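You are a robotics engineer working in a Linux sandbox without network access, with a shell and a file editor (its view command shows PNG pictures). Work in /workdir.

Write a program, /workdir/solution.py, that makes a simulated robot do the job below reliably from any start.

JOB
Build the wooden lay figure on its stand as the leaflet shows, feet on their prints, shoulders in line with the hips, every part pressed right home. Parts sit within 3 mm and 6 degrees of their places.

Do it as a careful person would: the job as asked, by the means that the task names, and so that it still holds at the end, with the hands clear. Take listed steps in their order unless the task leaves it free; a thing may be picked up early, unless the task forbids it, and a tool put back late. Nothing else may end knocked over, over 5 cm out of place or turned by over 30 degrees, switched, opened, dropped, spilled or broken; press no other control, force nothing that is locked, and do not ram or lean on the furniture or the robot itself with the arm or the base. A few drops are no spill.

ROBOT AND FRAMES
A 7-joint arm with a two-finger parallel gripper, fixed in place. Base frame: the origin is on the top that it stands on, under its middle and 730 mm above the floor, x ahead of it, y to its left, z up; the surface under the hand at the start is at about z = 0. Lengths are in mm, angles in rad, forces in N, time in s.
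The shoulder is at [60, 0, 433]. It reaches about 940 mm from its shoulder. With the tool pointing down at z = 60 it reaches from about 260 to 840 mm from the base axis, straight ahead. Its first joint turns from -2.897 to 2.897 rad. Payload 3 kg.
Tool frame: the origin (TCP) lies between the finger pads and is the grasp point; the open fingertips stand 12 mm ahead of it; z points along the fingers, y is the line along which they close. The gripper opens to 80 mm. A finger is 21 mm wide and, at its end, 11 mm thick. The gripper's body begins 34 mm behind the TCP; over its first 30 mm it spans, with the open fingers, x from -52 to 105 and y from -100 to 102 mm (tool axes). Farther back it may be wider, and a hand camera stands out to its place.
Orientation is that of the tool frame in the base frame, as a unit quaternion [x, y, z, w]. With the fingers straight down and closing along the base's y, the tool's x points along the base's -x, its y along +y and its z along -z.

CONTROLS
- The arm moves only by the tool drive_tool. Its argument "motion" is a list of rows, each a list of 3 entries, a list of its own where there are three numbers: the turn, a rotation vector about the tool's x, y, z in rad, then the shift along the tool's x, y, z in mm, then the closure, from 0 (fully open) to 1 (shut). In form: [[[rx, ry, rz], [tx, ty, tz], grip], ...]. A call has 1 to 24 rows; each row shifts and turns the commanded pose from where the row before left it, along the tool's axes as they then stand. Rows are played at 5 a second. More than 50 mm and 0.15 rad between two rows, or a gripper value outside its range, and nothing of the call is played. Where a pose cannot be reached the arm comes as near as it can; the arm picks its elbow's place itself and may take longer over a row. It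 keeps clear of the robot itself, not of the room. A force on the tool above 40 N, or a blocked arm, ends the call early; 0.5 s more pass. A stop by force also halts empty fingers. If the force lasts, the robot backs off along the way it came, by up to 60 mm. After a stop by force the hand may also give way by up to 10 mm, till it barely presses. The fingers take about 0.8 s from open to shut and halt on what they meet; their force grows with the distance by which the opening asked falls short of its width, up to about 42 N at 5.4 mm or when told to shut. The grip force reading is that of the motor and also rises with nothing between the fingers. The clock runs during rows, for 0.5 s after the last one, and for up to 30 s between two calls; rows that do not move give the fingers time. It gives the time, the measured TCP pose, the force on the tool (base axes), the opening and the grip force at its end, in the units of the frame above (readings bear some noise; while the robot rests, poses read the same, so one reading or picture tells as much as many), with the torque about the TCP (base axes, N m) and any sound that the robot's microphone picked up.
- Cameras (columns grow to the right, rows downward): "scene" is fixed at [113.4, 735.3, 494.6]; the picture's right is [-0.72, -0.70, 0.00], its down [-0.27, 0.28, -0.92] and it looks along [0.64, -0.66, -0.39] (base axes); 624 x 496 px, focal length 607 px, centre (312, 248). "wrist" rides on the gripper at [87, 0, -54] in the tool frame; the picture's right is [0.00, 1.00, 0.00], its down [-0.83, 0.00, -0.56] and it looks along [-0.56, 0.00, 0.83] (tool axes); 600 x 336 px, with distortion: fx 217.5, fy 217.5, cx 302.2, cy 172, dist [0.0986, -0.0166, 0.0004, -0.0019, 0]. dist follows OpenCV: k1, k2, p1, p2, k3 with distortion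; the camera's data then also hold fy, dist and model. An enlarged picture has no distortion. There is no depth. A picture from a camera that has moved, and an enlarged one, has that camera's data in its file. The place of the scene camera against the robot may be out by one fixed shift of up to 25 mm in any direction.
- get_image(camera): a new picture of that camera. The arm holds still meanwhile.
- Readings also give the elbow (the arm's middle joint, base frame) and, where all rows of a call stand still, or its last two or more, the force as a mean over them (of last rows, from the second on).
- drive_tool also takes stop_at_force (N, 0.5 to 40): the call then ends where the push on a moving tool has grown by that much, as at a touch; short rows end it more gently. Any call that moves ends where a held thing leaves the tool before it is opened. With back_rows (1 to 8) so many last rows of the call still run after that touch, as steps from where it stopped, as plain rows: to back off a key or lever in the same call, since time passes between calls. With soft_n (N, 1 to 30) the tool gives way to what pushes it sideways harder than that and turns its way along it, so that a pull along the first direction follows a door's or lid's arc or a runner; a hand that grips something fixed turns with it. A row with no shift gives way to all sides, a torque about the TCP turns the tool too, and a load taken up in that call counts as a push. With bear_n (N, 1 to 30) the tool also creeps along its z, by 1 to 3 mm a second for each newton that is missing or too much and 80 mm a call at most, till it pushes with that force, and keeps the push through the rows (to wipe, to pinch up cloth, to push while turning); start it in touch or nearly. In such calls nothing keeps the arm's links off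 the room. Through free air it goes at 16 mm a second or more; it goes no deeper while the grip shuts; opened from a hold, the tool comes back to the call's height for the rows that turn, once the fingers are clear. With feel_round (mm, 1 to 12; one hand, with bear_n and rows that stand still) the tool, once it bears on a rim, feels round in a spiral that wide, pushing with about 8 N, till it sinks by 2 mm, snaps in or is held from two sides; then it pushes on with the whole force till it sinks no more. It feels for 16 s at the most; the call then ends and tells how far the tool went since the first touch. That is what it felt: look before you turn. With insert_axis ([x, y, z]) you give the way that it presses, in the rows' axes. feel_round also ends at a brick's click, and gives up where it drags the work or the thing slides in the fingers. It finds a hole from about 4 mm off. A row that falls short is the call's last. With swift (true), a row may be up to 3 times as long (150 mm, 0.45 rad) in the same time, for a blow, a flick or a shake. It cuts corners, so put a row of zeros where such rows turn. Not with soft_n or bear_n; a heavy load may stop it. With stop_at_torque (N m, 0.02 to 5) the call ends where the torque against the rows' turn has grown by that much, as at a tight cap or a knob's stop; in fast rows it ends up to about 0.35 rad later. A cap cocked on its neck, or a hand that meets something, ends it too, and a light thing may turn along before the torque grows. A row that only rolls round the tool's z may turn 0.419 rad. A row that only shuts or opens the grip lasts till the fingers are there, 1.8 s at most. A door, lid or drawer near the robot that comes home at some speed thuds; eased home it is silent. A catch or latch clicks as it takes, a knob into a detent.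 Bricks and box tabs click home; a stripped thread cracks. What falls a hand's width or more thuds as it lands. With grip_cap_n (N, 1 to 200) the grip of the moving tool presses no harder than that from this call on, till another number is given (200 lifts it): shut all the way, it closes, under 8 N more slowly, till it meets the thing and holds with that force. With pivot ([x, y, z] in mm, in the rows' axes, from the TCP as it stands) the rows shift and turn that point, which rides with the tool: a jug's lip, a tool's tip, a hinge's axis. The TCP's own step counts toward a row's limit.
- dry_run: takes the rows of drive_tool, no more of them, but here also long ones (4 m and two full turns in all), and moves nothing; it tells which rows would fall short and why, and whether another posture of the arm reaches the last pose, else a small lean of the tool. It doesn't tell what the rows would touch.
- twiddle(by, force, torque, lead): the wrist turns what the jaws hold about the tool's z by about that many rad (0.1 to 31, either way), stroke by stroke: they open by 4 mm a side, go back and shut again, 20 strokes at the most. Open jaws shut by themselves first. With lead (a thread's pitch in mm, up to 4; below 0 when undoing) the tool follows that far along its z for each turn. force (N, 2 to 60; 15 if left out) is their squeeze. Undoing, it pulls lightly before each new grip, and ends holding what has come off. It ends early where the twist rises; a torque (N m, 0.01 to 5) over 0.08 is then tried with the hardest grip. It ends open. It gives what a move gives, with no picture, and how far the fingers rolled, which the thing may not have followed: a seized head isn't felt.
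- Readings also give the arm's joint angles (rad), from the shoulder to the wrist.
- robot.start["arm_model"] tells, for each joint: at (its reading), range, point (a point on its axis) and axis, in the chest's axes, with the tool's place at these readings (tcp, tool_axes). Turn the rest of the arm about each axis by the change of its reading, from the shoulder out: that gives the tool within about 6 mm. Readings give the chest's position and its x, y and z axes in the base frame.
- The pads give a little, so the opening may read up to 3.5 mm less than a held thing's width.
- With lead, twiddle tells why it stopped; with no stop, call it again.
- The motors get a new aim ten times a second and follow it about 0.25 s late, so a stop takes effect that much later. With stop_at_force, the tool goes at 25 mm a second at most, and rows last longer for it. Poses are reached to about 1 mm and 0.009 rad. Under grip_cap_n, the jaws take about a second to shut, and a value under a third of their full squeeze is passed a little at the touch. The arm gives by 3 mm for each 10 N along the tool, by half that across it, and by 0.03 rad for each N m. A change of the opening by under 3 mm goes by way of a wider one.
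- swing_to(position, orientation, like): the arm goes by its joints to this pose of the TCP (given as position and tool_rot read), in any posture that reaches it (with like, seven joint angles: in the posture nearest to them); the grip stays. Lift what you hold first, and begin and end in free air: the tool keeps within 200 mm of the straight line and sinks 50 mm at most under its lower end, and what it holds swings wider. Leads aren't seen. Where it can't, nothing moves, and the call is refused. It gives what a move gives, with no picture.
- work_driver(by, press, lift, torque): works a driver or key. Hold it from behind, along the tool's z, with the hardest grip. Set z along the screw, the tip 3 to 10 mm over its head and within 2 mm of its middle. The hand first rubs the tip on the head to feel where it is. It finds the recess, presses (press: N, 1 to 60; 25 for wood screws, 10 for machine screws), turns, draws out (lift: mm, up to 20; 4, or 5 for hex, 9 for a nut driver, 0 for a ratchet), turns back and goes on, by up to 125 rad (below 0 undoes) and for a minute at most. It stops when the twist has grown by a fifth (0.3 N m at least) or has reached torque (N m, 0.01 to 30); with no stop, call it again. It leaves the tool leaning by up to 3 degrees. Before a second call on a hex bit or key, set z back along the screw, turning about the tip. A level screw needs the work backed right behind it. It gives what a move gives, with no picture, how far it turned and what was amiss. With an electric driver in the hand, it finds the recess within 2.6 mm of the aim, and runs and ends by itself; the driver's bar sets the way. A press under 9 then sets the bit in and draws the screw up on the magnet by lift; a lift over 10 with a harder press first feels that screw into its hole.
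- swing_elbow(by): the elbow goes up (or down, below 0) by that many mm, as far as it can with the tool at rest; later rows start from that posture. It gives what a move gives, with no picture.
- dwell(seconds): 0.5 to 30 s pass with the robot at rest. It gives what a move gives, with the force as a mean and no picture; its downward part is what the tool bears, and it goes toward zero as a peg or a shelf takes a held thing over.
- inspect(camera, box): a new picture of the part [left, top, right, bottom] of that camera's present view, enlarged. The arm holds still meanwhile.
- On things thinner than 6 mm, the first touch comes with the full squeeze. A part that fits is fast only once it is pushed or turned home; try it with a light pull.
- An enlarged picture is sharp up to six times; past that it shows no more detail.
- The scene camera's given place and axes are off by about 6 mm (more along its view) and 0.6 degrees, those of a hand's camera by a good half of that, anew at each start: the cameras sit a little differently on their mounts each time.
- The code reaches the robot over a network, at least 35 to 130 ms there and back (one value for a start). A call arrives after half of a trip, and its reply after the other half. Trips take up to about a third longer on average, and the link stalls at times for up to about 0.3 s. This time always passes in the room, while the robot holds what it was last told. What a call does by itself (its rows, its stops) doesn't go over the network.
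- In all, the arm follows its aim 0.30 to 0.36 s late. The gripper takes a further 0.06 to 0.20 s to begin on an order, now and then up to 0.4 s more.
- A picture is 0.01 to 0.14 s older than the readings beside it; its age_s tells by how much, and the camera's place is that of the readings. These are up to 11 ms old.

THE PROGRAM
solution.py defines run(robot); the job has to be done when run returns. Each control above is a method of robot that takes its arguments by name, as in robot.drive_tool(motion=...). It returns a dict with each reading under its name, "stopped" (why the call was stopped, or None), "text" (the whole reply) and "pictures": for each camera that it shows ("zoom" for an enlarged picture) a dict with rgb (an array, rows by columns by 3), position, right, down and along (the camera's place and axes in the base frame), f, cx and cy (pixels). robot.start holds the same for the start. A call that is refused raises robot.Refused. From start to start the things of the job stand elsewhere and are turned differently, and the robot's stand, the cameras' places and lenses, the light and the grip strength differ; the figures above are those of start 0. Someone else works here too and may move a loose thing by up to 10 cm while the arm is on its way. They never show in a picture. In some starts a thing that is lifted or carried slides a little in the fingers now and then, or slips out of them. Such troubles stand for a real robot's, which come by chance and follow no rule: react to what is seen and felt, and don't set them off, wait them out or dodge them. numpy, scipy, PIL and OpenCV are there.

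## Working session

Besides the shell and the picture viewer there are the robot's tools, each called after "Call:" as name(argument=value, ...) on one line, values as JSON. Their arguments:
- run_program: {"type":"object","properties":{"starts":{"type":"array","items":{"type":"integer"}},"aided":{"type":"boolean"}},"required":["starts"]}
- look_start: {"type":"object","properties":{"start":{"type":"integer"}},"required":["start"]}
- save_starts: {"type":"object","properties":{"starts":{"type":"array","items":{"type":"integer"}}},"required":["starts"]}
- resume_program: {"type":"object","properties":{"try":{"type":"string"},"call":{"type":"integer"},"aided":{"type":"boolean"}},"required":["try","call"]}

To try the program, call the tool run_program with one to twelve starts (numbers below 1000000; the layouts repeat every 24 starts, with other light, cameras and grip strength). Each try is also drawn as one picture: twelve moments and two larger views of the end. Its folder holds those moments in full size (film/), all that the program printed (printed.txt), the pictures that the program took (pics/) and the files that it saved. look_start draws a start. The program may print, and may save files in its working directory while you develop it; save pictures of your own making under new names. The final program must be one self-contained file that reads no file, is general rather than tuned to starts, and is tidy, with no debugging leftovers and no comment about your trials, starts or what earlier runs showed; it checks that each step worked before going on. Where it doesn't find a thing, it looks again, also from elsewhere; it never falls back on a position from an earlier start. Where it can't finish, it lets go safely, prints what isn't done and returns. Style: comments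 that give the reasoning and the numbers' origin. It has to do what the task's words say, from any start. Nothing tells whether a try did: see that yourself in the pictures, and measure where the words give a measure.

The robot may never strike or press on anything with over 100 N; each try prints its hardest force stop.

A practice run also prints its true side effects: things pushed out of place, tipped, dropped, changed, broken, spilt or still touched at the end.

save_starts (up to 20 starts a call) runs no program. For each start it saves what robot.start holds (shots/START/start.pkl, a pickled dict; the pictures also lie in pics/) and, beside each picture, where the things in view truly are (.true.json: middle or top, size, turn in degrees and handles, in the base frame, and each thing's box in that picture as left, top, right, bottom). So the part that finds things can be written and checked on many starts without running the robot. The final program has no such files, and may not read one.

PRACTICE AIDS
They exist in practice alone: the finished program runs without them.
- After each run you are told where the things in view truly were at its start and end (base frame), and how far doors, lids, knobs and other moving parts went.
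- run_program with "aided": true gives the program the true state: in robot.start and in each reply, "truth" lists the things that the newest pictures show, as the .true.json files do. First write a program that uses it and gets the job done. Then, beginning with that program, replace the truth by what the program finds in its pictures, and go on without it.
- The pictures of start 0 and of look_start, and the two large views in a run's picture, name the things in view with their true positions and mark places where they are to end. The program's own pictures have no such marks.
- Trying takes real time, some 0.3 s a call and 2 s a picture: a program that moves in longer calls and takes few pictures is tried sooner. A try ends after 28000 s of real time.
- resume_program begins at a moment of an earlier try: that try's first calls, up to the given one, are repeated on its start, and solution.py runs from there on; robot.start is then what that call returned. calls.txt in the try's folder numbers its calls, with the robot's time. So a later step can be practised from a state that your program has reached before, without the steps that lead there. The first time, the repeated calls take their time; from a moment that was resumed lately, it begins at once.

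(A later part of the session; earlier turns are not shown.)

```bash
cd /workdir; ls runs/004_start9 runs/004_start9/pics | head -70 | tr '\n' ' '; cat runs/004_start9/calls.txt | tail -6 | cut -c1-200; cat > mont.py <<'EOF'
import sys, cv2, numpy as np
def mont(files,out,cols,scale=1.0,labels=True):
    ims=[cv2.imread(f) if isinstance(f,str) else f for f in files]
    ims=[cv2.resize(i,None,fx=scale,fy=scale,interpolation=cv2.INTER_AREA if scale<1 else cv2.INTER_CUBIC) for i in ims]
    h=max(i.shape[0] for i in ims); w=max(i.shape[1] for i in ims)
    rows=(len(ims)+cols-1)//cols
    M=np.zeros((rows*h,cols*w,3),np.uint8)
    for k,i in enumerate(ims):
        if labels and isinstance(files[k],str): cv2.putText(i,files[k].split('/')[-1][:-4],(4,14),0,0.45,(0,255,0),1)
        M[k//cols*h:k//cols*h+i.shape[0],k%cols*w:k%cols*w+i.shape[1]]=i
    cv2.imwrite(out,M)
if __name__=='__main__':
    mont(sys.argv[4:],sys.argv[1],int(sys.argv[2]),float(sys.argv[3]))
EOF
P=runs/004_start9/pics; python3 mont.py v/a.jpg 2 1 $(ls $P/*zoom*.png | sed -n 2,5p);  python3 mont.py v/b.jpg 4 0.6 $(ls $P/*zoom*.png | sed -n 6,21p)
```

```text
runs/004_start9: calls.txt film film.png pics printed.txt solution.py  runs/004_start9/pics: 000_scene.json 000_scene.png 000_wrist.json 000_wrist.png 001_zoom.json 001_zoom.png 002_zoom.json 002_zoom.png 003_zoom.json 003_zoom.png 004_zoom.json 004_zoom.png 005_zoom.json 005_zoom.png 006_zoom.json 006_zoom.png 007_zoom.json 007_zoom.png 008_zoom.json 008_zoom.png 009_zoom.json 009_zoom.png 010_zoom.json 010_zoom.png 011_zoom.json 011_zoom.png 012_zoom.json 012_zoom.png 013_zoom.json 013_zoom.png 014_zoom.json 014_zoom.png 015_zoom.json 015_zoom.png 016_zoom.json 016_zoom.png 017_zoom.json 017_zoom.png 018_zoom.json 018_zoom.png 019_zoom.json 019_zoom.png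 020_zoom.json 020_zoom.png 022_wrist.json 022_wrist.png 19 1.5 s inspect
20 1.6 s inspect
21 2.5 s drive_tool
22 2.5 s get_image
23 2.6 s dry_run
24 2.7 s dry_run
```

View /workdir/v/a.jpg

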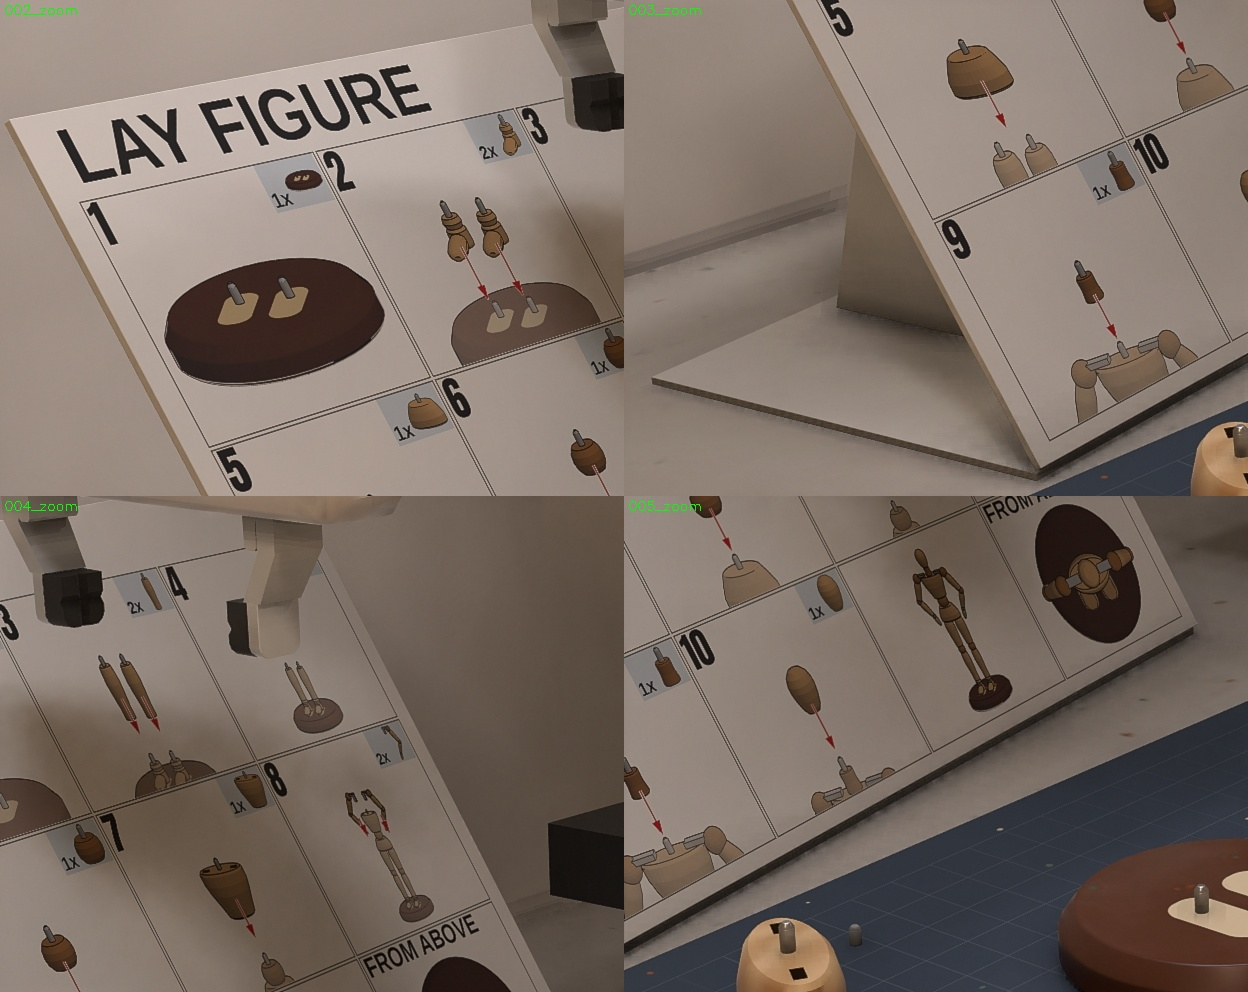

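View /workdir/v/b.jpg

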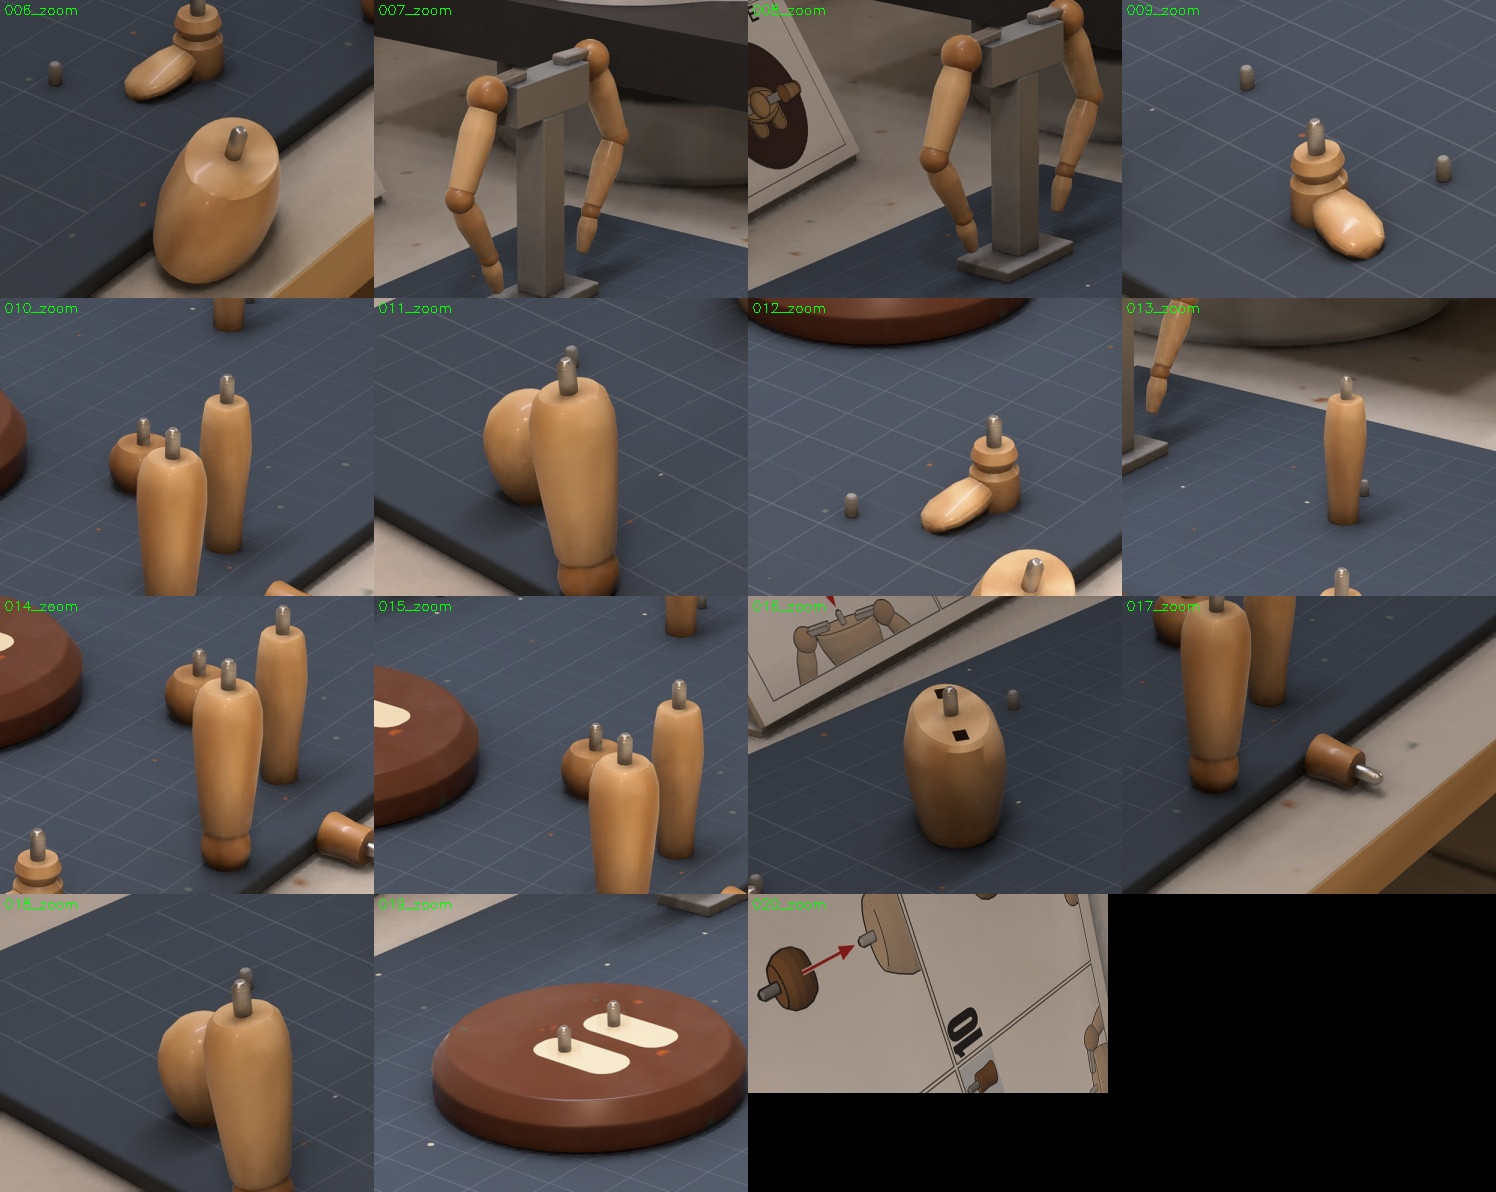

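Call:
look_start(start=9)

```text
clock: 0.0
position: [485.1, 8.6, 261.4]
tool_rot: [0.0, 1.0, 0.0, 0.0]
force: [-0.1, -0.3, 0.7]
moment: [0.01, 0.02, 0.01]
grip_width: 80.1
grasp_force: 0.1
joint angles: [0.133, -0.052, -0.113, 2.642, -0.01, 0.55, 0.028]
elbow: [124.5, -0.9, 748.8]
chest position: [-0.1, 0.0, 432.9]
chest axes: [[1.0, 0.0, 0.0], [0.0, 1.0, 0.0], [0.0, 0.0, 1.0]]
pictures: runs/005_start9/pics/000_scene.png, runs/005_start9/pics/000_wrist.png
```

View /workdir/runs/005_start9/pics/000_scene.png

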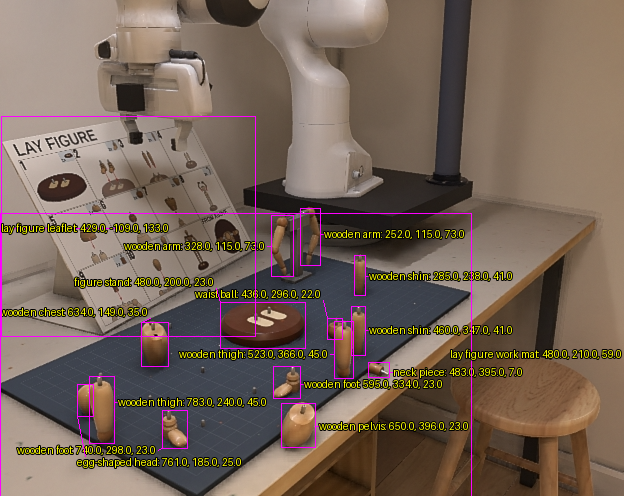

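```bash
cd /workdir; python3 -c "
import pickle, json, numpy as np, cv2
for i in range(24):
    T={}
    for cam in ['scene','wrist']:
      for x in json.load(open(f'shots/{i}/pics/000_{cam}.true.json'))['things']:
        T[(x['name'],tuple(x['centre']))]=x
    t=list(T.values())
    R=[np.hypot(x['centre'][0],x['centre'][1]) for x in t if 'lay' not in x['name']]
    P=np.array([x['centre'][:2] for x in t if 'lay' not in x['name'] and 'arm' not in x['name'] and 'stand' not in x['name']])
    D=np.linalg.norm(P[:,None]-P[None],axis=2)+np.eye(len(P))*999
    print(i,'r',int(min(R)),int(max(R)),'minsep',int(D.min()), [(x['name'].split()[-1],int(np.hypot(x['centre'][0],x['centre'][1]))) for x in t if 'lay' not in x['name'] and not 270<np.hypot(x['centre'][0],x['centre'][1])<820])
s=pickle.load(open('shots/9/start.pkl','rb'));print(s['arm_model'])
"; python3 -c "import cv2,scipy,numpy;print(cv2.__version__,scipy.__version__,numpy.__version__)"; python3 -c "import numba" ; python3 -c "import torch"; python3 -c "import matplotlib"
```

```text
0 r 398 884 minsep 48 [('head', 884)]
1 r 332 893 minsep 56 [('foot', 881), ('thigh', 893)]
2 r 275 869 minsep 38 [('foot', 869), ('thigh', 863)]
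3 r 298 869 minsep 44 [('shin', 869), ('shin', 846), ('thigh', 828)]
4 r 350 857 minsep 51 [('foot', 857)]
5 r 330 831 minsep 68 [('thigh', 831)]
6 r 249 880 minsep 71 [('shin', 880), ('piece', 249)]
7 r 297 904 minsep 59 [('thigh', 849), ('foot', 880), ('shin', 904), ('thigh', 831)]
8 r 222 830 minsep 57 [('foot', 820), ('thigh', 830), ('piece', 222)]
9 r 277 818 minsep 49 []
10 r 304 890 minsep 46 [('shin', 876), ('thigh', 834), ('shin', 821), ('thigh', 890), ('head', 877)]
11 r 352 839 minsep 36 [('shin', 839), ('thigh', 824)]
12 r 296 862 minsep 58 [('head', 862)]
13 r 252 840 minsep 49 [('arm', 252), ('piece', 266), ('head', 840)]
14 r 240 804 minsep 56 [('chest', 240)]
15 r 265 779 minsep 49 [('arm', 265)]
16 r 348 912 minsep 74 [('shin', 826), ('thigh', 912), ('foot', 854), ('thigh', 855)]
17 r 295 878 minsep 66 [('foot', 878), ('thigh', 859)]
18 r 349 907 minsep 48 [('foot', 844), ('head', 907)]
19 r 361 892 minsep 50 [('foot', 875), ('shin', 821), ('thigh', 822), ('thigh', 892)]
20 r 357 903 minsep 57 [('foot', 903), ('shin', 831), ('thigh', 858)]
21 r 352 839 minsep 57 [('foot', 839)]
22 r 352 880 minsep 69 [('shin', 880)]
23 r 200 831 minsep 42 [('foot', 831), ('chest', 200)]
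{'at': [0.13265, -0.05149, -0.11362, 2.64313, -0.01117, 0.54978, 0.02862], 'range': [[-2.86234, 2.86234], [-1.72788, 1.72788], [-2.86234, 2.86234], [0.10472, 3.03687], [-2.86234, 2.86234], [-0.57596, 3.12414], [-3.64774, 2.07694]], 'point': [[60.0, 0.0, 0.0], [60.0, 0.0, 0.0], [43.9, -2.2, 315.6], [126.2, -0.6, 319.8], [397.1, 6.2, 35.5], [397.1, 6.2, 35.5], [485.1, 8.8, -71.5]], 'axis': [[0.0, 0.0, 1.0], [-0.1323, 0.9912, 0.0], [-0.0511, -0.0068, 0.9987], [-0.0191, 0.9998, 0.0058], [0.5223, 0.015, -0.8526], [-0.0286, 0.9996, 0.0], [0.0, 0.0, -1.0]], 'slides': [False, False, False, False, False, False, False], 'tcp': [485.1, 8.8, -171.5], 'tool_axes': [[-1.0, 0.0, 0.0], [0.0, 1.0, 0.0], [0.0, 0.0, -1.0]]}
4.12.0 1.16.1 2.3.5Traceback (most recent call last):
  File "<string>", line 1, in <module>
    import numba
ModuleNotFoundError: No module named 'numba'
Traceback (most recent call last):
  File "<string>", line 1, in <module>
    import torch
ModuleNotFoundError: No module named 'torch'
Traceback (most recent call last):
  File "<string>", line 1, in <module>
    import matplotlib
ModuleNotFoundError: No module named 'matplotlib'
```

```bash
cd /workdir; mkdir -p exp; cat > exp/lib0.py <<'EOF'
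import numpy as np, pickle, time, cv2
from scipy.spatial.transform import Rotation as Rot
def T(R=None,p=(0,0,0)):
    M=np.eye(4); M[:3,3]=p
    if R is not None: M[:3,:3]=R
    return M
def rv(v): return Rot.from_rotvec(v).as_matrix()
def Rz(a): return rv([0,0,a])
def Ry(a): return rv([0,a,0])
def Rx(a): return rv([a,0,0])
DOWN=np.diag([-1.,1,-1])
CAMP=np.array([87.,0,-54])
class Bot:
    def __init__(s,robot):
        s.r=robot; s.log=[]; s.grip=0.; s.take(robot.start); s.cmd=s.pose.copy(); s.truth=robot.start.get('truth')
        s.wr=robot.start['pictures']['wrist']; s.sc=robot.start['pictures']['scene']
        s.camT=np.linalg.inv(s.pose)@T(np.c_[s.wr['right'],s.wr['down'],s.wr['along']],s.wr['position'])
    def take(s,res):
        s.res=res
        s.pose=T(Rot.from_quat(res['tool_rot']).as_matrix(),res['position']); s.q=np.array(res['joint angles'])
    def rows(s,G,grip,step=40,turn=0.13,n=None,frm=None):
        A=s.cmd if frm is None else frm
        w=Rot.from_matrix(A[:3,:3].T@G[:3,:3]).as_rotvec(); d=G[:3,3]-A[:3,3]
        n=n or max(1,int(np.ceil(max(np.linalg.norm(d)/step,np.linalg.norm(w)/turn))))
        out=[];R=A[:3,:3]
        for i in range(n):
            out.append([list(map(float,w/n)),list(map(float,R.T@d/n)),float(grip)]); R=R@rv(w/n)
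        return out
    def go(s,G,grip=None,step=40,n=None,still=0,say=True,frm=None,**kw):
        if grip is not None: s.grip=grip
        rows=s.rows(G,s.grip,step,n=n,frm=frm)+[[[0,0,0],[0,0,0],float(s.grip)]]*still
        for i in range(0,len(rows),24):
            res=s.r.drive_tool(motion=rows[i:i+24],**kw); s.take(res)
            if res['stopped']: break
        s.cmd=G.copy()
        if say: s.say(G)
        return res
    def say(s,G):
        res=s.res
        e=s.pose[:3,3]-G[:3,3]; w=Rot.from_matrix(s.pose[:3,:3]@G[:3,:3].T).as_rotvec()
        extra=[l for l in res['text'].split('\n') if l.split(':')[0] not in ('clock','position','tool_rot','force','moment','grip_width','grasp_force','joint angles','elbow','chest position','chest axes',"joints allow a turn about the tool's z of")]
        print('t%.1f'%res['clock'],'p',np.round(s.pose[:3,3],1),'err',np.round(e,1),np.round(w*1000,1),'F',res['force'],'M',res['moment'],'w',res['grip_width'],res['grasp_force'],res['stopped'] or '',extra or '')
    def swing(s,G,like=None):
        kw={} if like is None else {'like':list(map(float,like))}
        res=s.r.swing_to(position=list(map(float,G[:3,3])),orientation=list(map(float,Rot.from_matrix(G[:3,:3]).as_quat())),**kw)
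        s.take(res); s.cmd=G.copy(); s.say(G)
    def zoom(s,X,half,tag,cam='wrist'):
        if cam=='wrist':
            C=s.pose@s.camT; p=s.wr; x=C[:3,:3].T@(np.array(X)-C[:3,3]); W,H=600,336
            u=x[:2]/x[2]; r2=u@u; u=u*(1+p['dist'][0]*r2+p['dist'][1]*r2*r2)
        else:
            p=s.sc; x=np.array([p['right'],p['down'],p['along']])@(np.array(X)-p['position']); u=x[:2]/x[2]; W,H=624,496
        c=u*p['f']+[p['cx'],p['cy']]; hh=max(half*p['f']/x[2],H/12); hh=min(hh,H/2); hw=hh*W/H
        c=np.clip(c,[hw,hh],[W-hw,H-hh])
        res=s.r.inspect(camera=cam,box=[int(round(v)) for v in (c[0]-hw,c[1]-hh,c[0]+hw,c[1]+hh)])
        s.log.append(dict(tag=tag,cam=cam,pic=res['pictures']['zoom'],pose=s.pose.copy(),q=s.q.copy(),w=s.res['grip_width'],truth=res.get('truth')))
        return res
    def img(s,tag,cam='wrist'):
        res=s.r.get_image(camera=cam)
        s.log.append(dict(tag=tag,cam=cam,pic=res['pictures'][cam],pose=s.pose.copy(),q=s.q.copy(),w=s.res['grip_width'],truth=res.get('truth')))
        return res
    def save(s): pickle.dump(s.log,open('log.pkl','wb'))
def view(X,yaw,dist,off,tilt=0):
    """tool pose with X at angle off (from tool z) and dist from the camera"""
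    R=Rz(yaw)@DOWN@Ry(tilt)
    return T(R,np.array(X)-R@(CAMP+dist*np.array([-np.sin(off),0,np.cos(off)])))
def find(truth,name): return [x for x in truth if name in x['name']]
EOF
cat > exp/e1.py <<'EOF'
def run(robot):
    b=Bot(robot); tr=b.truth
    print(b.camT)
    try:
        S=np.array(find(tr,'stand')[0]['centre'])+[0,0,5]
        b.go(T(DOWN,[480,200,260]))
        for k in range(3): b.go(b.cmd)
        for yaw,tilt,dist,off in [(0,0,200,.6),(0,0,150,.9),(-1.2,0,200,.6),(-1.2,.4,180,.5),(0,-.4,200,.6),(0,.3,200,.6),(1.2,0,200,.6),(2.3,0,200,.6),(3.14,0,200,.6),(3.14,.5,200,.6)]:
            G=view(S,yaw,dist,off,tilt)
            G[2,3]=max(G[2,3],135)
            b.go(G,still=1)
            b.zoom(S,45,'stand')
        b.img('full')
        b.go(T(Rz(1.6)@DOWN,[480,200,200]))
        b.go(T(DOWN,[480,200,200]))
        for g in (0,0.7,1):
            b.go(b.cmd,grip=g)
            b.zoom(b.pose[:3,3],30 if g else 45,'fing')
            b.zoom(b.pose[:3,3],60,'fing','scene')
        b.go(b.cmd,grip=0)
        for i in range(6):
            G=b.cmd.copy(); G[0,3]+=0.3; b.go(G)
        for i in range(6):
            G=b.cmd.copy(); G[0,3]-=0.3; b.go(G)
        print(b.res['text'])
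    finally: b.save()
EOF
cat exp/lib0.py exp/e1.py > solution.py
```

```text
(no output)
```

Call:
run_program(starts=[9], aided=true)

```text
start 9: the program ran to its end; ended at 51 s after 49 calls; force stops 0; side effects: none; picture: runs/006_start9/film.png
truly, at the start (base frame, mm): wooden pelvis middle [650.0, 396.0, 23.0], turned 16.0 degrees; wooden arm middle [252.0, 115.0, 73.0], turned -180.0 degrees; wooden arm middle [328.0, 115.0, 73.0], turned 0.0 degrees; wooden foot middle [740.0, 298.0, 23.0], turned 166.0 degrees; wooden shin middle [460.0, 347.0, 41.0], turned -12.0 degrees; wooden thigh middle [783.0, 240.0, 45.0], turned -179.0 degrees; wooden foot middle [595.0, 334.0, 23.0], turned 79.0 degrees; wooden shin middle [285.0, 238.0, 41.0], turned 34.0 degrees; wooden thigh middle [523.0, 366.0, 45.0], turned -71.0 degrees; waist ball middle [436.0, 296.0, 22.0], turned -130.0 degrees; wooden chest middle [634.0, 149.0, 35.0], turned 58.0 degrees; neck piece middle [483.0, 395.0, 7.0], turned -1.0 degrees; egg-shaped head middle [761.0, 185.0, 25.0], turned 19.0 degrees; lay figure leaflet middle [429.0, -109.0, 133.0], turned -170.0 degrees; figure stand middle [480.0, 200.0, 23.0], turned 180.0 degrees; lay figure work mat middle [480.0, 210.0, 59.0], turned -180.0 degrees
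truly, at the end (base frame, mm): wooden pelvis middle [650.0, 396.0, 23.0], turned 16.0 degrees; wooden arm middle [252.0, 115.0, 73.0], turned -180.0 degrees; wooden arm middle [328.0, 115.0, 73.0], turned 0.0 degrees; wooden foot middle [740.0, 298.0, 23.0], turned 166.0 degrees; wooden shin middle [460.0, 347.0, 41.0], turned -12.0 degrees; wooden thigh middle [783.0, 240.0, 45.0], turned -179.0 degrees; wooden foot middle [595.0, 334.0, 23.0], turned 79.0 degrees; wooden shin middle [285.0, 238.0, 41.0], turned 34.0 degrees; wooden thigh middle [523.0, 366.0, 45.0], turned -71.0 degrees; waist ball middle [436.0, 296.0, 22.0], turned -130.0 degrees; wooden chest middle [634.0, 149.0, 35.0], turned 58.0 degrees; neck piece middle [483.0, 395.0, 7.0], turned -1.0 degrees; egg-shaped head middle [761.0, 185.0, 25.0], turned 19.0 degrees; figure stand middle [480.0, 200.0, 23.0], turned 180.0 degrees; lay figure work mat middle [480.0, 210.0, 59.0], turned -180.0 degrees; lay figure leaflet middle [429.0, -109.0, 133.0], turned -170.0 degrees
] err [-0.1  0.   0.5] [ 0. -4.  2.] F [-0.5, -0.9, 0.1] M [-0.03, -0.03, 0.03] w 80.1 0.1  
t35.1 p [479.9 199.9 200.5] err [-0.1 -0.1  0.5] [ 0. -4.  4.] F [0.0, -0.3, -0.3] M [-0.02, 0.01, 0.0] w 80.1 0.0  ['mean force: [-0.17, -0.1, -0.13]']
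t36.7 p [479.9 199.9 200.5] err [-0.1 -0.1  0.5] [ 0. -4.  4.] F [-0.4, -0.7, -0.7] M [0.0, -0.01, -0.02] w 24.7 0.1  ['mean force: [0.12, 0.12, -0.01]']
t38.1 p [479.9 199.9 200.5] err [-0.1 -0.1  0.5] [ 0. -4.  4.] F [0.6, -0.6, 0.2] M [0.02, 0.01, 0.01] w 0.1 26.4  ['mean force: [-0.03, -0.1, -0.09]']
t40.0 p [479.9 199.9 200.5] err [-0.1 -0.1  0.5] [ 0. -4.  4.] F [0.6, 0.2, -0.3] M [0.01, 0.03, -0.01] w 80.1 0.1  ['mean force: [-0.14, 0.14, 0.0]']
t40.9 p [479.9 199.9 200.5] err [-0.4 -0.1  0.5] [ 0. -4.  4.] F [-0.1, -0.3, 0.5] M [0.04, -0.02, 0.02] w 80.1 0.1  
t41.8 p [480.7 200.5 200.4] err [0.1 0.5 0.4] [ 0. -4.  6.] F [-0.1, 0.4, 0.9] M [0.01, 0.02, 0.0] w 80.1 0.0  
t42.6 p [480.7 200.5 200.5] err [-0.2  0.5  0.5] [ 0. -4.  6.] F [0.3, 0.5, -0.3] M [0.01, 0.01, -0.03] w 80.1 0.0  
t43.5 p [481.8 200.3 200.6] err [0.6 0.3 0.6] [ 0. -4.  4.] F [-1.0, 0.7, 0.3] M [-0.01, -0.01, -0.01] w 80.1 0.1  
t44.4 p [481.7 200.5 200.7] err [0.2 0.5 0.7] [ 0. -4.  6.] F [-0.4, -0.5, -0.3] M [0.03, -0.03, -0.01] w 80.1 0.2  
t45.3 p [482.4 199.8 200.6] err [ 0.6 -0.2  0.6] [ 0. -4.  4.] F [0.8, -0.2, -0.8] M [-0.05, 0.03, 0.01] w 80.1 0.1  
t46.1 p [482.3 200.  200.6] err [0.8 0.  0.6] [ 0. -4.  6.] F [0.7, 0.1, 0.0] M [-0.01, 0.01, -0.02] w 80.1 0.0  
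t47.0 p [482.3 200.  200.6] err [1.1 0.  0.6] [ 0. -4.  6.] F [-0.4, -0.1, -0.9] M [0.02, 0.02, 0.01] w 80.1 0.0  
t47.9 p [481.1 200.2 200.5] err [0.2 0.2 0.5] [ 0. -4.  6.] F [0.1, 0.6, 0.2] M [0.0, 0.0, -0.02] w 80.1 0.0  
t48.8 p [481.1 200.  200.3] err [0.5 0.  0.3] [ 0. -4.  4.] F [1.1, 1.1, -0.7] M [0.01, 0.0, 0.01] w 80.1 0.0  
t49.7 p [480.6 201.  200.2] err [0.3 1.  0.2] [ 0. -4.  6.] F [0.2, -0.1, 0.0] M [-0.03, 0.02, 0.02] w 80.1 0.1  
t50.6 p [480.6 201.  200.2] err [0.6 1.  0.2] [ 0. -4.  4.] F [-0.4, -0.2, -0.9] M [0.02, -0.01, 0.0] w 80.1 0.0  
clock: 50.6
position: [480.6, 201.0, 200.2]
tool_rot: [-0.002, 1.0, 0.0, 0.002]
force: [-0.4, -0.2, -0.9]
moment: [0.02, -0.01, 0.0]
grip_width: 80.1
grasp_force: 0.0
joint angles: [0.508, 0.211, -0.058, 2.515, 0.026, 0.414, 0.422]
elbow: [190.2, 68.3, 723.1]
joints allow a turn about the tool's z of: [2.443, -4.887]
chest position: [-0.1, 0.0, 432.9]
chest axes: [[1.0, 0.0, 0.0], [0.0, 1.0, 0.0], [0.0, 0.0, 1.0]]
```

```bash
cd /workdir; R=runs/006_start9; ls $R; head -24 $R/printed.txt | cut -c1-130; python3 mont.py v/a.jpg 3 0.8 $(ls $R/pics/*zoom*.png | sed -n '1,2p;4p;10,16p')
```

```text
calls.txt
film
film.png
log.pkl
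pics
printed.txt
solution.py
[[ 6.000e-04 -8.270e-01 -5.622e-01  8.740e+01]
 [ 1.000e+00  8.000e-04 -1.000e-04  1.300e+00]
 [ 5.000e-04 -5.622e-01  8.270e-01 -5.170e+01]
 [ 0.000e+00  0.000e+00  0.000e+00  1.000e+00]]
t1.9 p [480.6 201.5 259.9] err [ 0.6  1.5 -0.1] [-2.  0.  0.] F [0.3, 0.3, -0.3] M [0.0, 0.01, 0.02] w 80.1 0.1  
t2.7 p [480.7 201.1 260. ] err [0.7 1.1 0. ] [0. 0. 0.] F [-0.7, 0.4, 0.1] M [0.02, 0.01, -0.05] w 80.1 0.1  ['mean force: [0.13, 
t3.6 p [480.7 201.1 260. ] err [0.7 1.1 0. ] [0. 0. 0.] F [-0.4, 0.1, -0.3] M [0.01, -0.02, -0.01] w 80.1 0.0  ['mean force: [-0.1
t4.5 p [480.7 201.1 260. ] err [0.7 1.1 0. ] [0. 0. 0.] F [-0.1, -0.3, 0.5] M [-0.01, -0.01, -0.03] w 80.1 0.1  ['mean force: [0.2
t6.2 p [454.5 201.7 139.5] err [0.4 1.7 0.4] [0. 0. 0.] F [1.0, 0.1, 0.1] M [-0.01, 0.0, 0.02] w 80.1 0.0  
t7.3 p [449.9 200.7 135.6] err [0.4 0.7 0.6] [0. 0. 0.] F [-0.2, 0.5, 0.5] M [-0.02, -0.02, -0.01] w 80.1 0.1  
t10.3 p [471.2 224.3 138.9] err [ 0.6  0.1 -0.2] [-2.3 -3.3 -1. ] F [-0.3, -0.1, -0.7] M [0.01, -0.01, 0.02] w 80.1 0.1  
t12.0 p [495.  161.8 135.3] err [0.1 0.1 0.3] [-0.3  0.7 -1.9] F [-0.6, -0.6, 0.7] M [-0.04, -0.02, 0.02] w 80.1 0.1  
t15.2 p [413.  200.1 136.3] err [0.1 0.1 1.3] [-2.  -0.7 -0.4] F [-0.5, -0.8, -0.3] M [0.02, 0.03, -0.01] w 80.1 0.0  
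t17.3 p [488.6 200.1 142.3] err [0.5 0.1 0.5] [ 2.   1.  -0.3] F [-0.5, 0.5, 0.5] M [0.0, -0.02, -0.01] w 80.1 0.0  
t20.3 p [470.6 176.6 139.3] err [-0.   0.8  0.2] [-2.8  0.5 -3.5] F [-1.1, 0.7, 0.6] M [0.02, 0.01, -0.01] w 80.1 0.0  
t23.0 p [496.6 180.4 139. ] err [-0.7 -0.3 -0.1] [-1.8  0.8 -5.2] F [0.0, 0.4, 0.1] M [-0.02, 0.01, -0.01] w 80.1 0.0  
t25.4 p [505.6 200.4 139.6] err [-0.3  0.4  0.5] [-4.   2.  -4.4] F [0.0, 0.1, 0.2] M [-0.02, -0.03, 0.01] w 80.1 0.0  
t27.5 p [449.7 200.5 137.9] err [ 0.2  0.5 -0. ] [ 3.4 -3.1 -3.7] F [-0.2, 0.1, 0.1] M [0.0, 0.01, 0.03] w 80.1 0.1  
t30.9 p [479.9 199.7 200. ] err [-0.1 -0.3  0. ] [ 4.3 -1.4  0.5] F [-0.4, 0.5, 0.5] M [-0.01, 0.02, -0.02] w 80.1 0.1  
t34.2 p [479.9 200.  200.5] err [-0.1  0.   0.5] [ 0. -4.  2.] F [-0.5, -0.9, 0.1] M [-0.03, -0.03, 0.03] w 80.1 0.1  
t35.1 p [479.9 199.9 200.5] err [-0.1 -0.1  0.5] [ 0. -4.  4.] F [0.0, -0.3, -0.3] M [-0.02, 0.01, 0.0] w 80.1 0.0  ['mean force: 
t36.7 p [479.9 199.9 200.5] err [-0.1 -0.1  0.5] [ 0. -4.  4.] F [-0.4, -0.7, -0.7] M [0.0, -0.01, -0.02] w 24.7 0.1  ['mean force
t38.1 p [479.9 199.9 200.5] err [-0.1 -0.1  0.5] [ 0. -4.  4.] F [0.6, -0.6, 0.2] M [0.02, 0.01, 0.01] w 0.1 26.4  ['mean force: [
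t40.0 p [479.9 199.9 200.5] err [-0.1 -0.1  0.5] [ 0. -4.  4.] F [0.6, 0.2, -0.3] M [0.01, 0.03, -0.01] w 80.1 0.1  ['mean force: 
```

View /workdir/v/a.jpg

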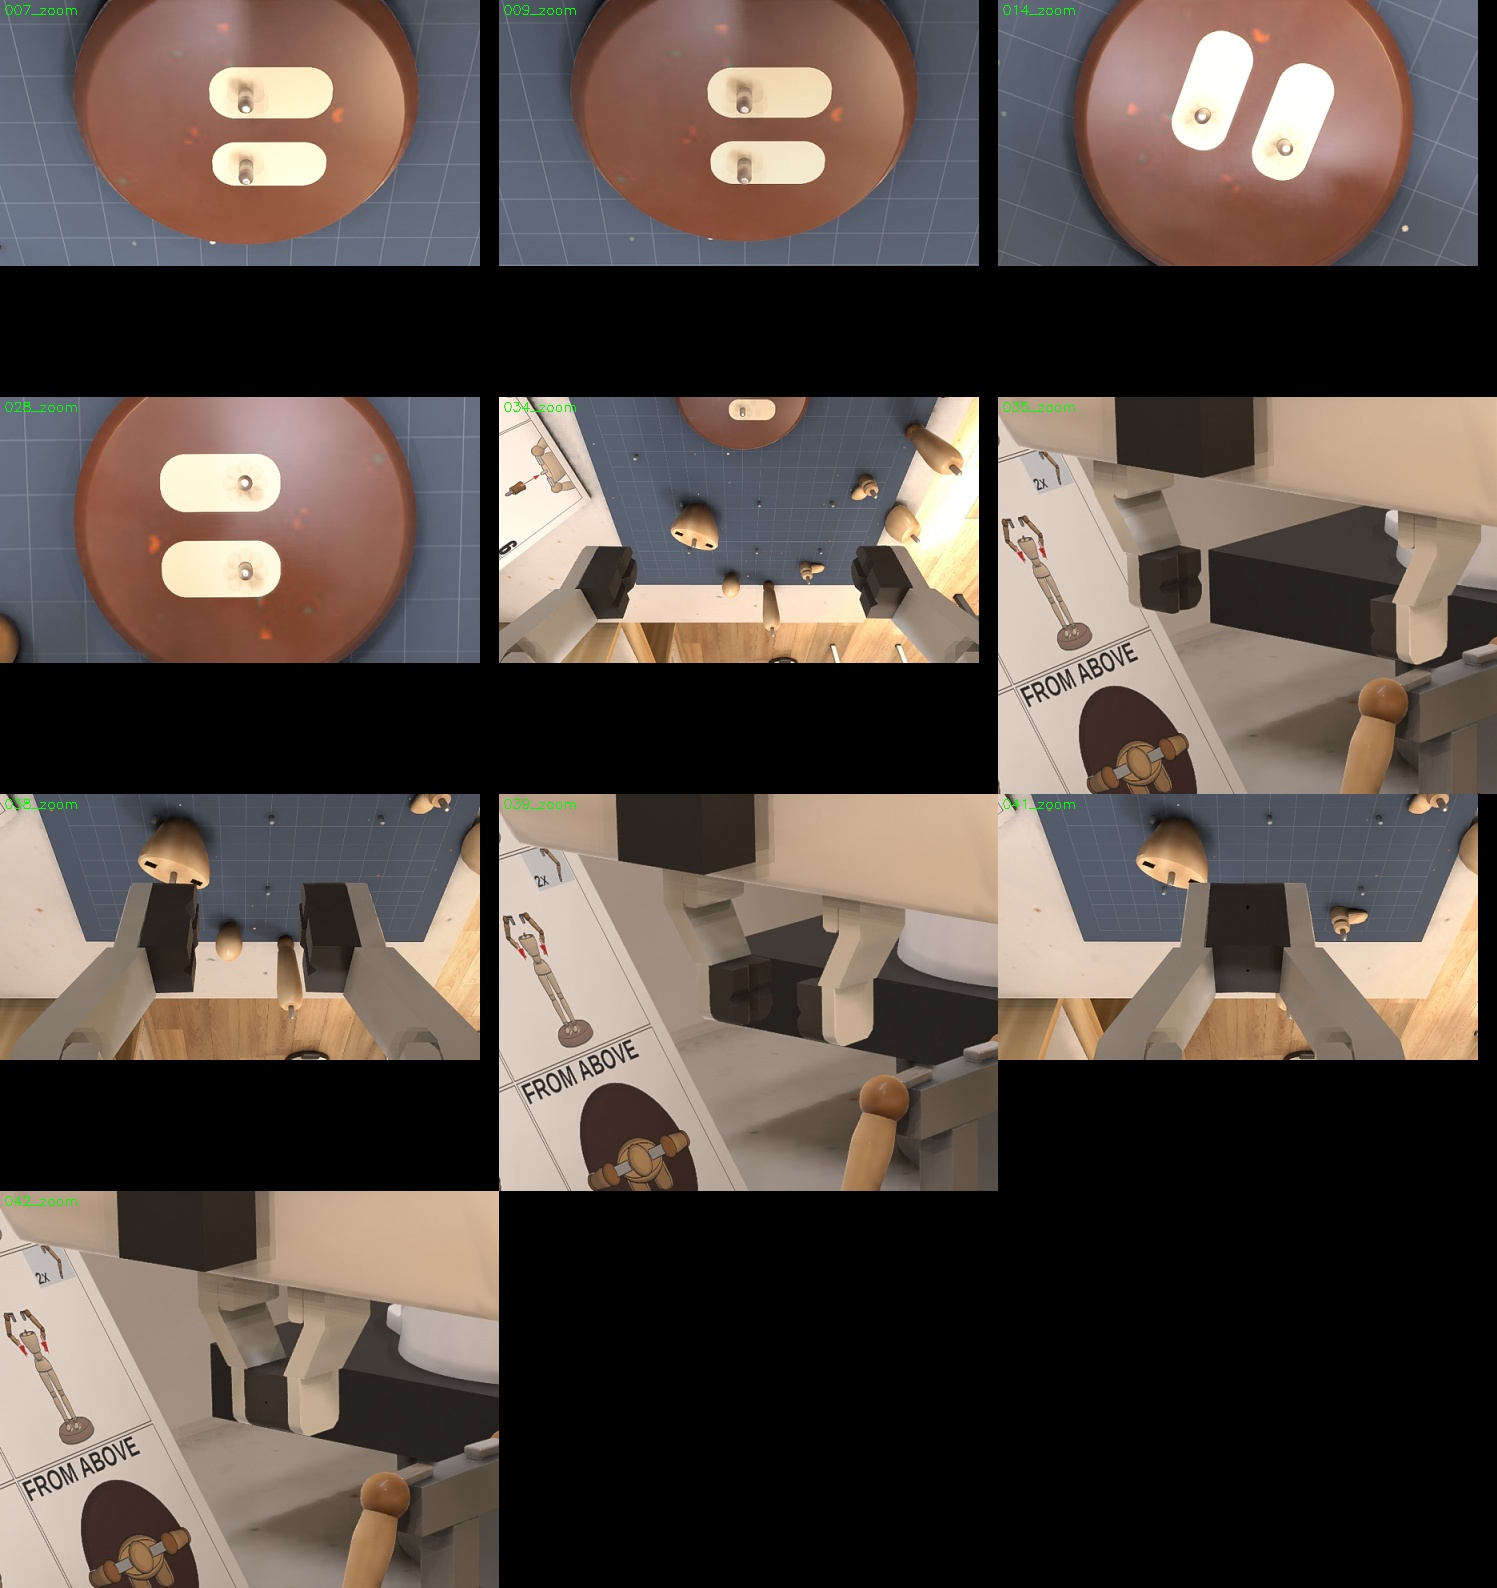

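```bash
cd /workdir; python3 -c "
import pickle,numpy as np
from scipy.spatial.transform import Rotation as Rot
np.set_printoptions(suppress=True,precision=2,linewidth=150)
L=pickle.load(open('runs/006_start9/log.pkl','rb'))
for l in L:
    if l['cam']!='wrist': continue
    p=l['pic']; C=np.eye(4); C[:3,:3]=np.c_[p['right'],p['down'],p['along']]; C[:3,3]=p['position']
    X=np.linalg.inv(l['pose'])@C
    print(X[:3,3],Rot.from_matrix(X[:3,:3]).as_euler('ZYX',degrees=True),p['f'],p['cx'],p['cy'],p['rgb'].shape)
"
cat >> exp/lib0.py <<'EOF'
class Kin:
    def __init__(s,start):
        m=start['arm_model']; c=np.array(start['chest position'])
        s.at=np.array(m['at']); s.lim=np.array(m['range']); s.pt=np.array(m['point'])+c
        s.ax=np.array(m['axis']); s.ax/=np.linalg.norm(s.ax,axis=1)[:,None]
        s.tool=T(np.array(m['tool_axes']).T,np.array(m['tcp'])+c)
        s.K=np.array([np.cross(np.eye(3),a) for a in s.ax])
    def fk(s,Q):
        Q=np.atleast_2d(Q); n=len(Q); R=np.tile(np.eye(3),(n,1,1)); p=np.zeros((n,3)); P=[];A=[]
        for i in range(7):
            P.append(R@s.pt[i]+p); A.append(R@s.ax[i]); d=(Q[:,i]-s.at[i])[:,None,None]
            R=R@(np.eye(3)+np.sin(d)*s.K[i]+(1-np.cos(d))*(s.K[i]@s.K[i])); p=P[-1]-R@s.pt[i]
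        M=np.tile(np.eye(4),(n,1,1)); M[:,:3,:3]=R; M[:,:3,3]=p
        return M@s.tool,np.stack(P,1),np.stack(A,1)
    def ik(s,G,Q,it=60):
        G=G.reshape(-1,4,4); Q=np.broadcast_to(Q,(len(G),7)).copy()
        for k in range(it):
            M,P,A=s.fk(Q)
            e=np.c_[(G[:,:3,3]-M[:,:3,3])/300,Rot.from_matrix(G[:,:3,:3]@M[:,:3,:3].transpose(0,2,1)).as_rotvec()]
            J=np.concatenate([np.cross(A,M[:,None,:3,3]-P)/300,A],2)
            Ji=J@np.linalg.inv(J.transpose(0,2,1)@J+1e-3*np.eye(6))
            dq=(Ji@e[:,:,None])[:,:,0]
            dq*=np.minimum(1,.3/(np.abs(dq).max(1,keepdims=True)+1e-9))
            Q=np.clip(Q+dq,s.lim[:,0]+.05,s.lim[:,1]-.05)
        return Q,np.linalg.norm(e,axis=1)<.004
    def seed(s,G):
        az=np.arctan2(G[1,3],G[0,3]-60); yaw=np.arctan2(-G[0,1],G[1,1])
        q7=(az-yaw+.785+np.pi)%(2*np.pi)-np.pi-.785
        return np.array([az,.3,0,2.,0,.8,np.clip(q7,-3.5,2)])
def jgo(b,kin,G,**kw):
    q,ok=kin.ik(G,kin.seed(G))
    if not ok[0]: print('no ik'); return False
    q=q[0]; n=int(np.abs(q-b.q).max()/.09)+2
    M=kin.fk(b.q+np.linspace(0,1,n+1)[1:,None]*(q-b.q))[0]; M[-1]=G
    zmin=min(b.cmd[2,3],G[2,3]); M[:,2,3]=np.maximum(M[:,2,3],zmin)
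    rows=[];A=b.cmd
    for m in M:
        m[:3,:3]=Rot.from_matrix(m[:3,:3]).as_matrix()
        rows+=b.rows(m,b.grip,step=48,turn=.145,frm=A); A=m
    for i in range(0,len(rows),24):
        b.take(b.r.drive_tool(motion=rows[i:i+24]))
    b.cmd=G.copy(); b.say(G); return True
EOF
cat > exp/e2.py <<'EOF'
def run(robot):
    b=Bot(robot); tr=b.truth; kin=Kin(robot.start)
    S=np.array(find(tr,'stand')[0]['centre'])+[0,0,5]
    try:
        def shot(X,half,tag,yaw,dist,off,tilt,zmin):
            G=view(X,yaw,dist,off,tilt)
            while G[2,3]<zmin: dist+=5; G=view(X,yaw,dist,off,tilt)
            if jgo(b,kin,G): b.zoom(X,half,tag)
        for yaw,tilt,dist,off in [(0,0,200,.6),(-1.2,.4,180,.5),(0,-.4,200,.6),(1.2,0,200,.6),(3.14,0,200,.6),(3.14,.5,200,.6)]:
            shot(S,45,'stand',yaw,dist,off,tilt,140)
        seen=set()
        for x in tr:
            n=x['name']
            if 'lay fig' in n or 'stand' in n: continue
            if n in seen and 'foot' not in n and 'arm' not in n: continue
            seen.add(n)
            X=np.array(x['centre']); half=max(x['size'])*.6
            z=150 if 'arm' in n else 110
            if b.cmd[2,3]<160:
                G=b.cmd.copy(); G[2,3]=170; b.go(G,say=False)
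            V=[(0,150,.85,0),(-1.2,150,.8,0),(1.2,150,.8,0),(0,130,.3,-.2),(0,150,.8,.2)]
            if 'arm' in n: V=[(-1.3,150,.8,0),(-1.57,130,.3,0),(3.14,150,.8,0),(-2.2,150,.8,0)]
            for yaw,dist,off,tilt in V:
                shot(X,half,n,yaw,dist,off,tilt,z)
                if 'arm' in n: b.zoom(X+[0,0,42],20,n)
    finally: b.save()
EOF
cat exp/lib0.py exp/e2.py > solution.py
```

```text
[ 87.5   0.7 -51.8] [ 89.98  -0.05 -34.21] 732.8 309.6 160.9 (332, 600, 3)
[ 87.4   1.  -51.6] [ 89.97  -0.05 -34.23] 732.8 306.3 137.7 (332, 600, 3)
[ 87.64  -0.37 -51.99] [ 90.01  -0.04 -34.18] 733.3 306.4 157.6 (332, 600, 3)
[ 86.55  -0.25 -51.46] [ 90.01   0.05 -34.24] 699.6 304.4 232.3 (332, 600, 3)
[ 88.21   0.93 -52.24] [ 89.98  -0.02 -34.24] 771.9 303.4 208.0 (332, 600, 3)
[ 87.14   1.03 -51.68] [ 90.06  -0.01 -34.18] 740.5 306.5 159.2 (332, 600, 3)
[ 85.87   1.33 -51.56] [ 89.95   0.02 -34.14] 740.5 304.8 159.2 (332, 600, 3)
[ 85.42   0.3  -51.63] [ 90.    -0.01 -34.14] 733.3 306.4 157.6 (332, 600, 3)
[ 85.59  -0.81 -51.67] [ 90.01  -0.04 -34.18] 732.8 303.2 160.9 (332, 600, 3)
[ 85.12  -0.76 -52.23] [ 89.96   0.11 -34.28] 740.5 300.1 155.9 (332, 600, 3)
[ 85.12  -0.76 -52.23] [ 89.95   0.11 -34.28] 217.5 302.2 172.0 (336, 600, 3)
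[ 87.29   0.95 -51.95] [ 89.97  -0.03 -34.17] 351.5 303.2 78.6 (332, 600, 3)
[ 87.39   0.95 -51.95] [ 89.97  -0.03 -34.17] 529.8 306.2 -50.7 (332, 600, 3)
[ 87.39   0.95 -51.95] [ 89.97  -0.03 -34.17] 529.8 306.2 -50.7 (332, 600, 3)
```

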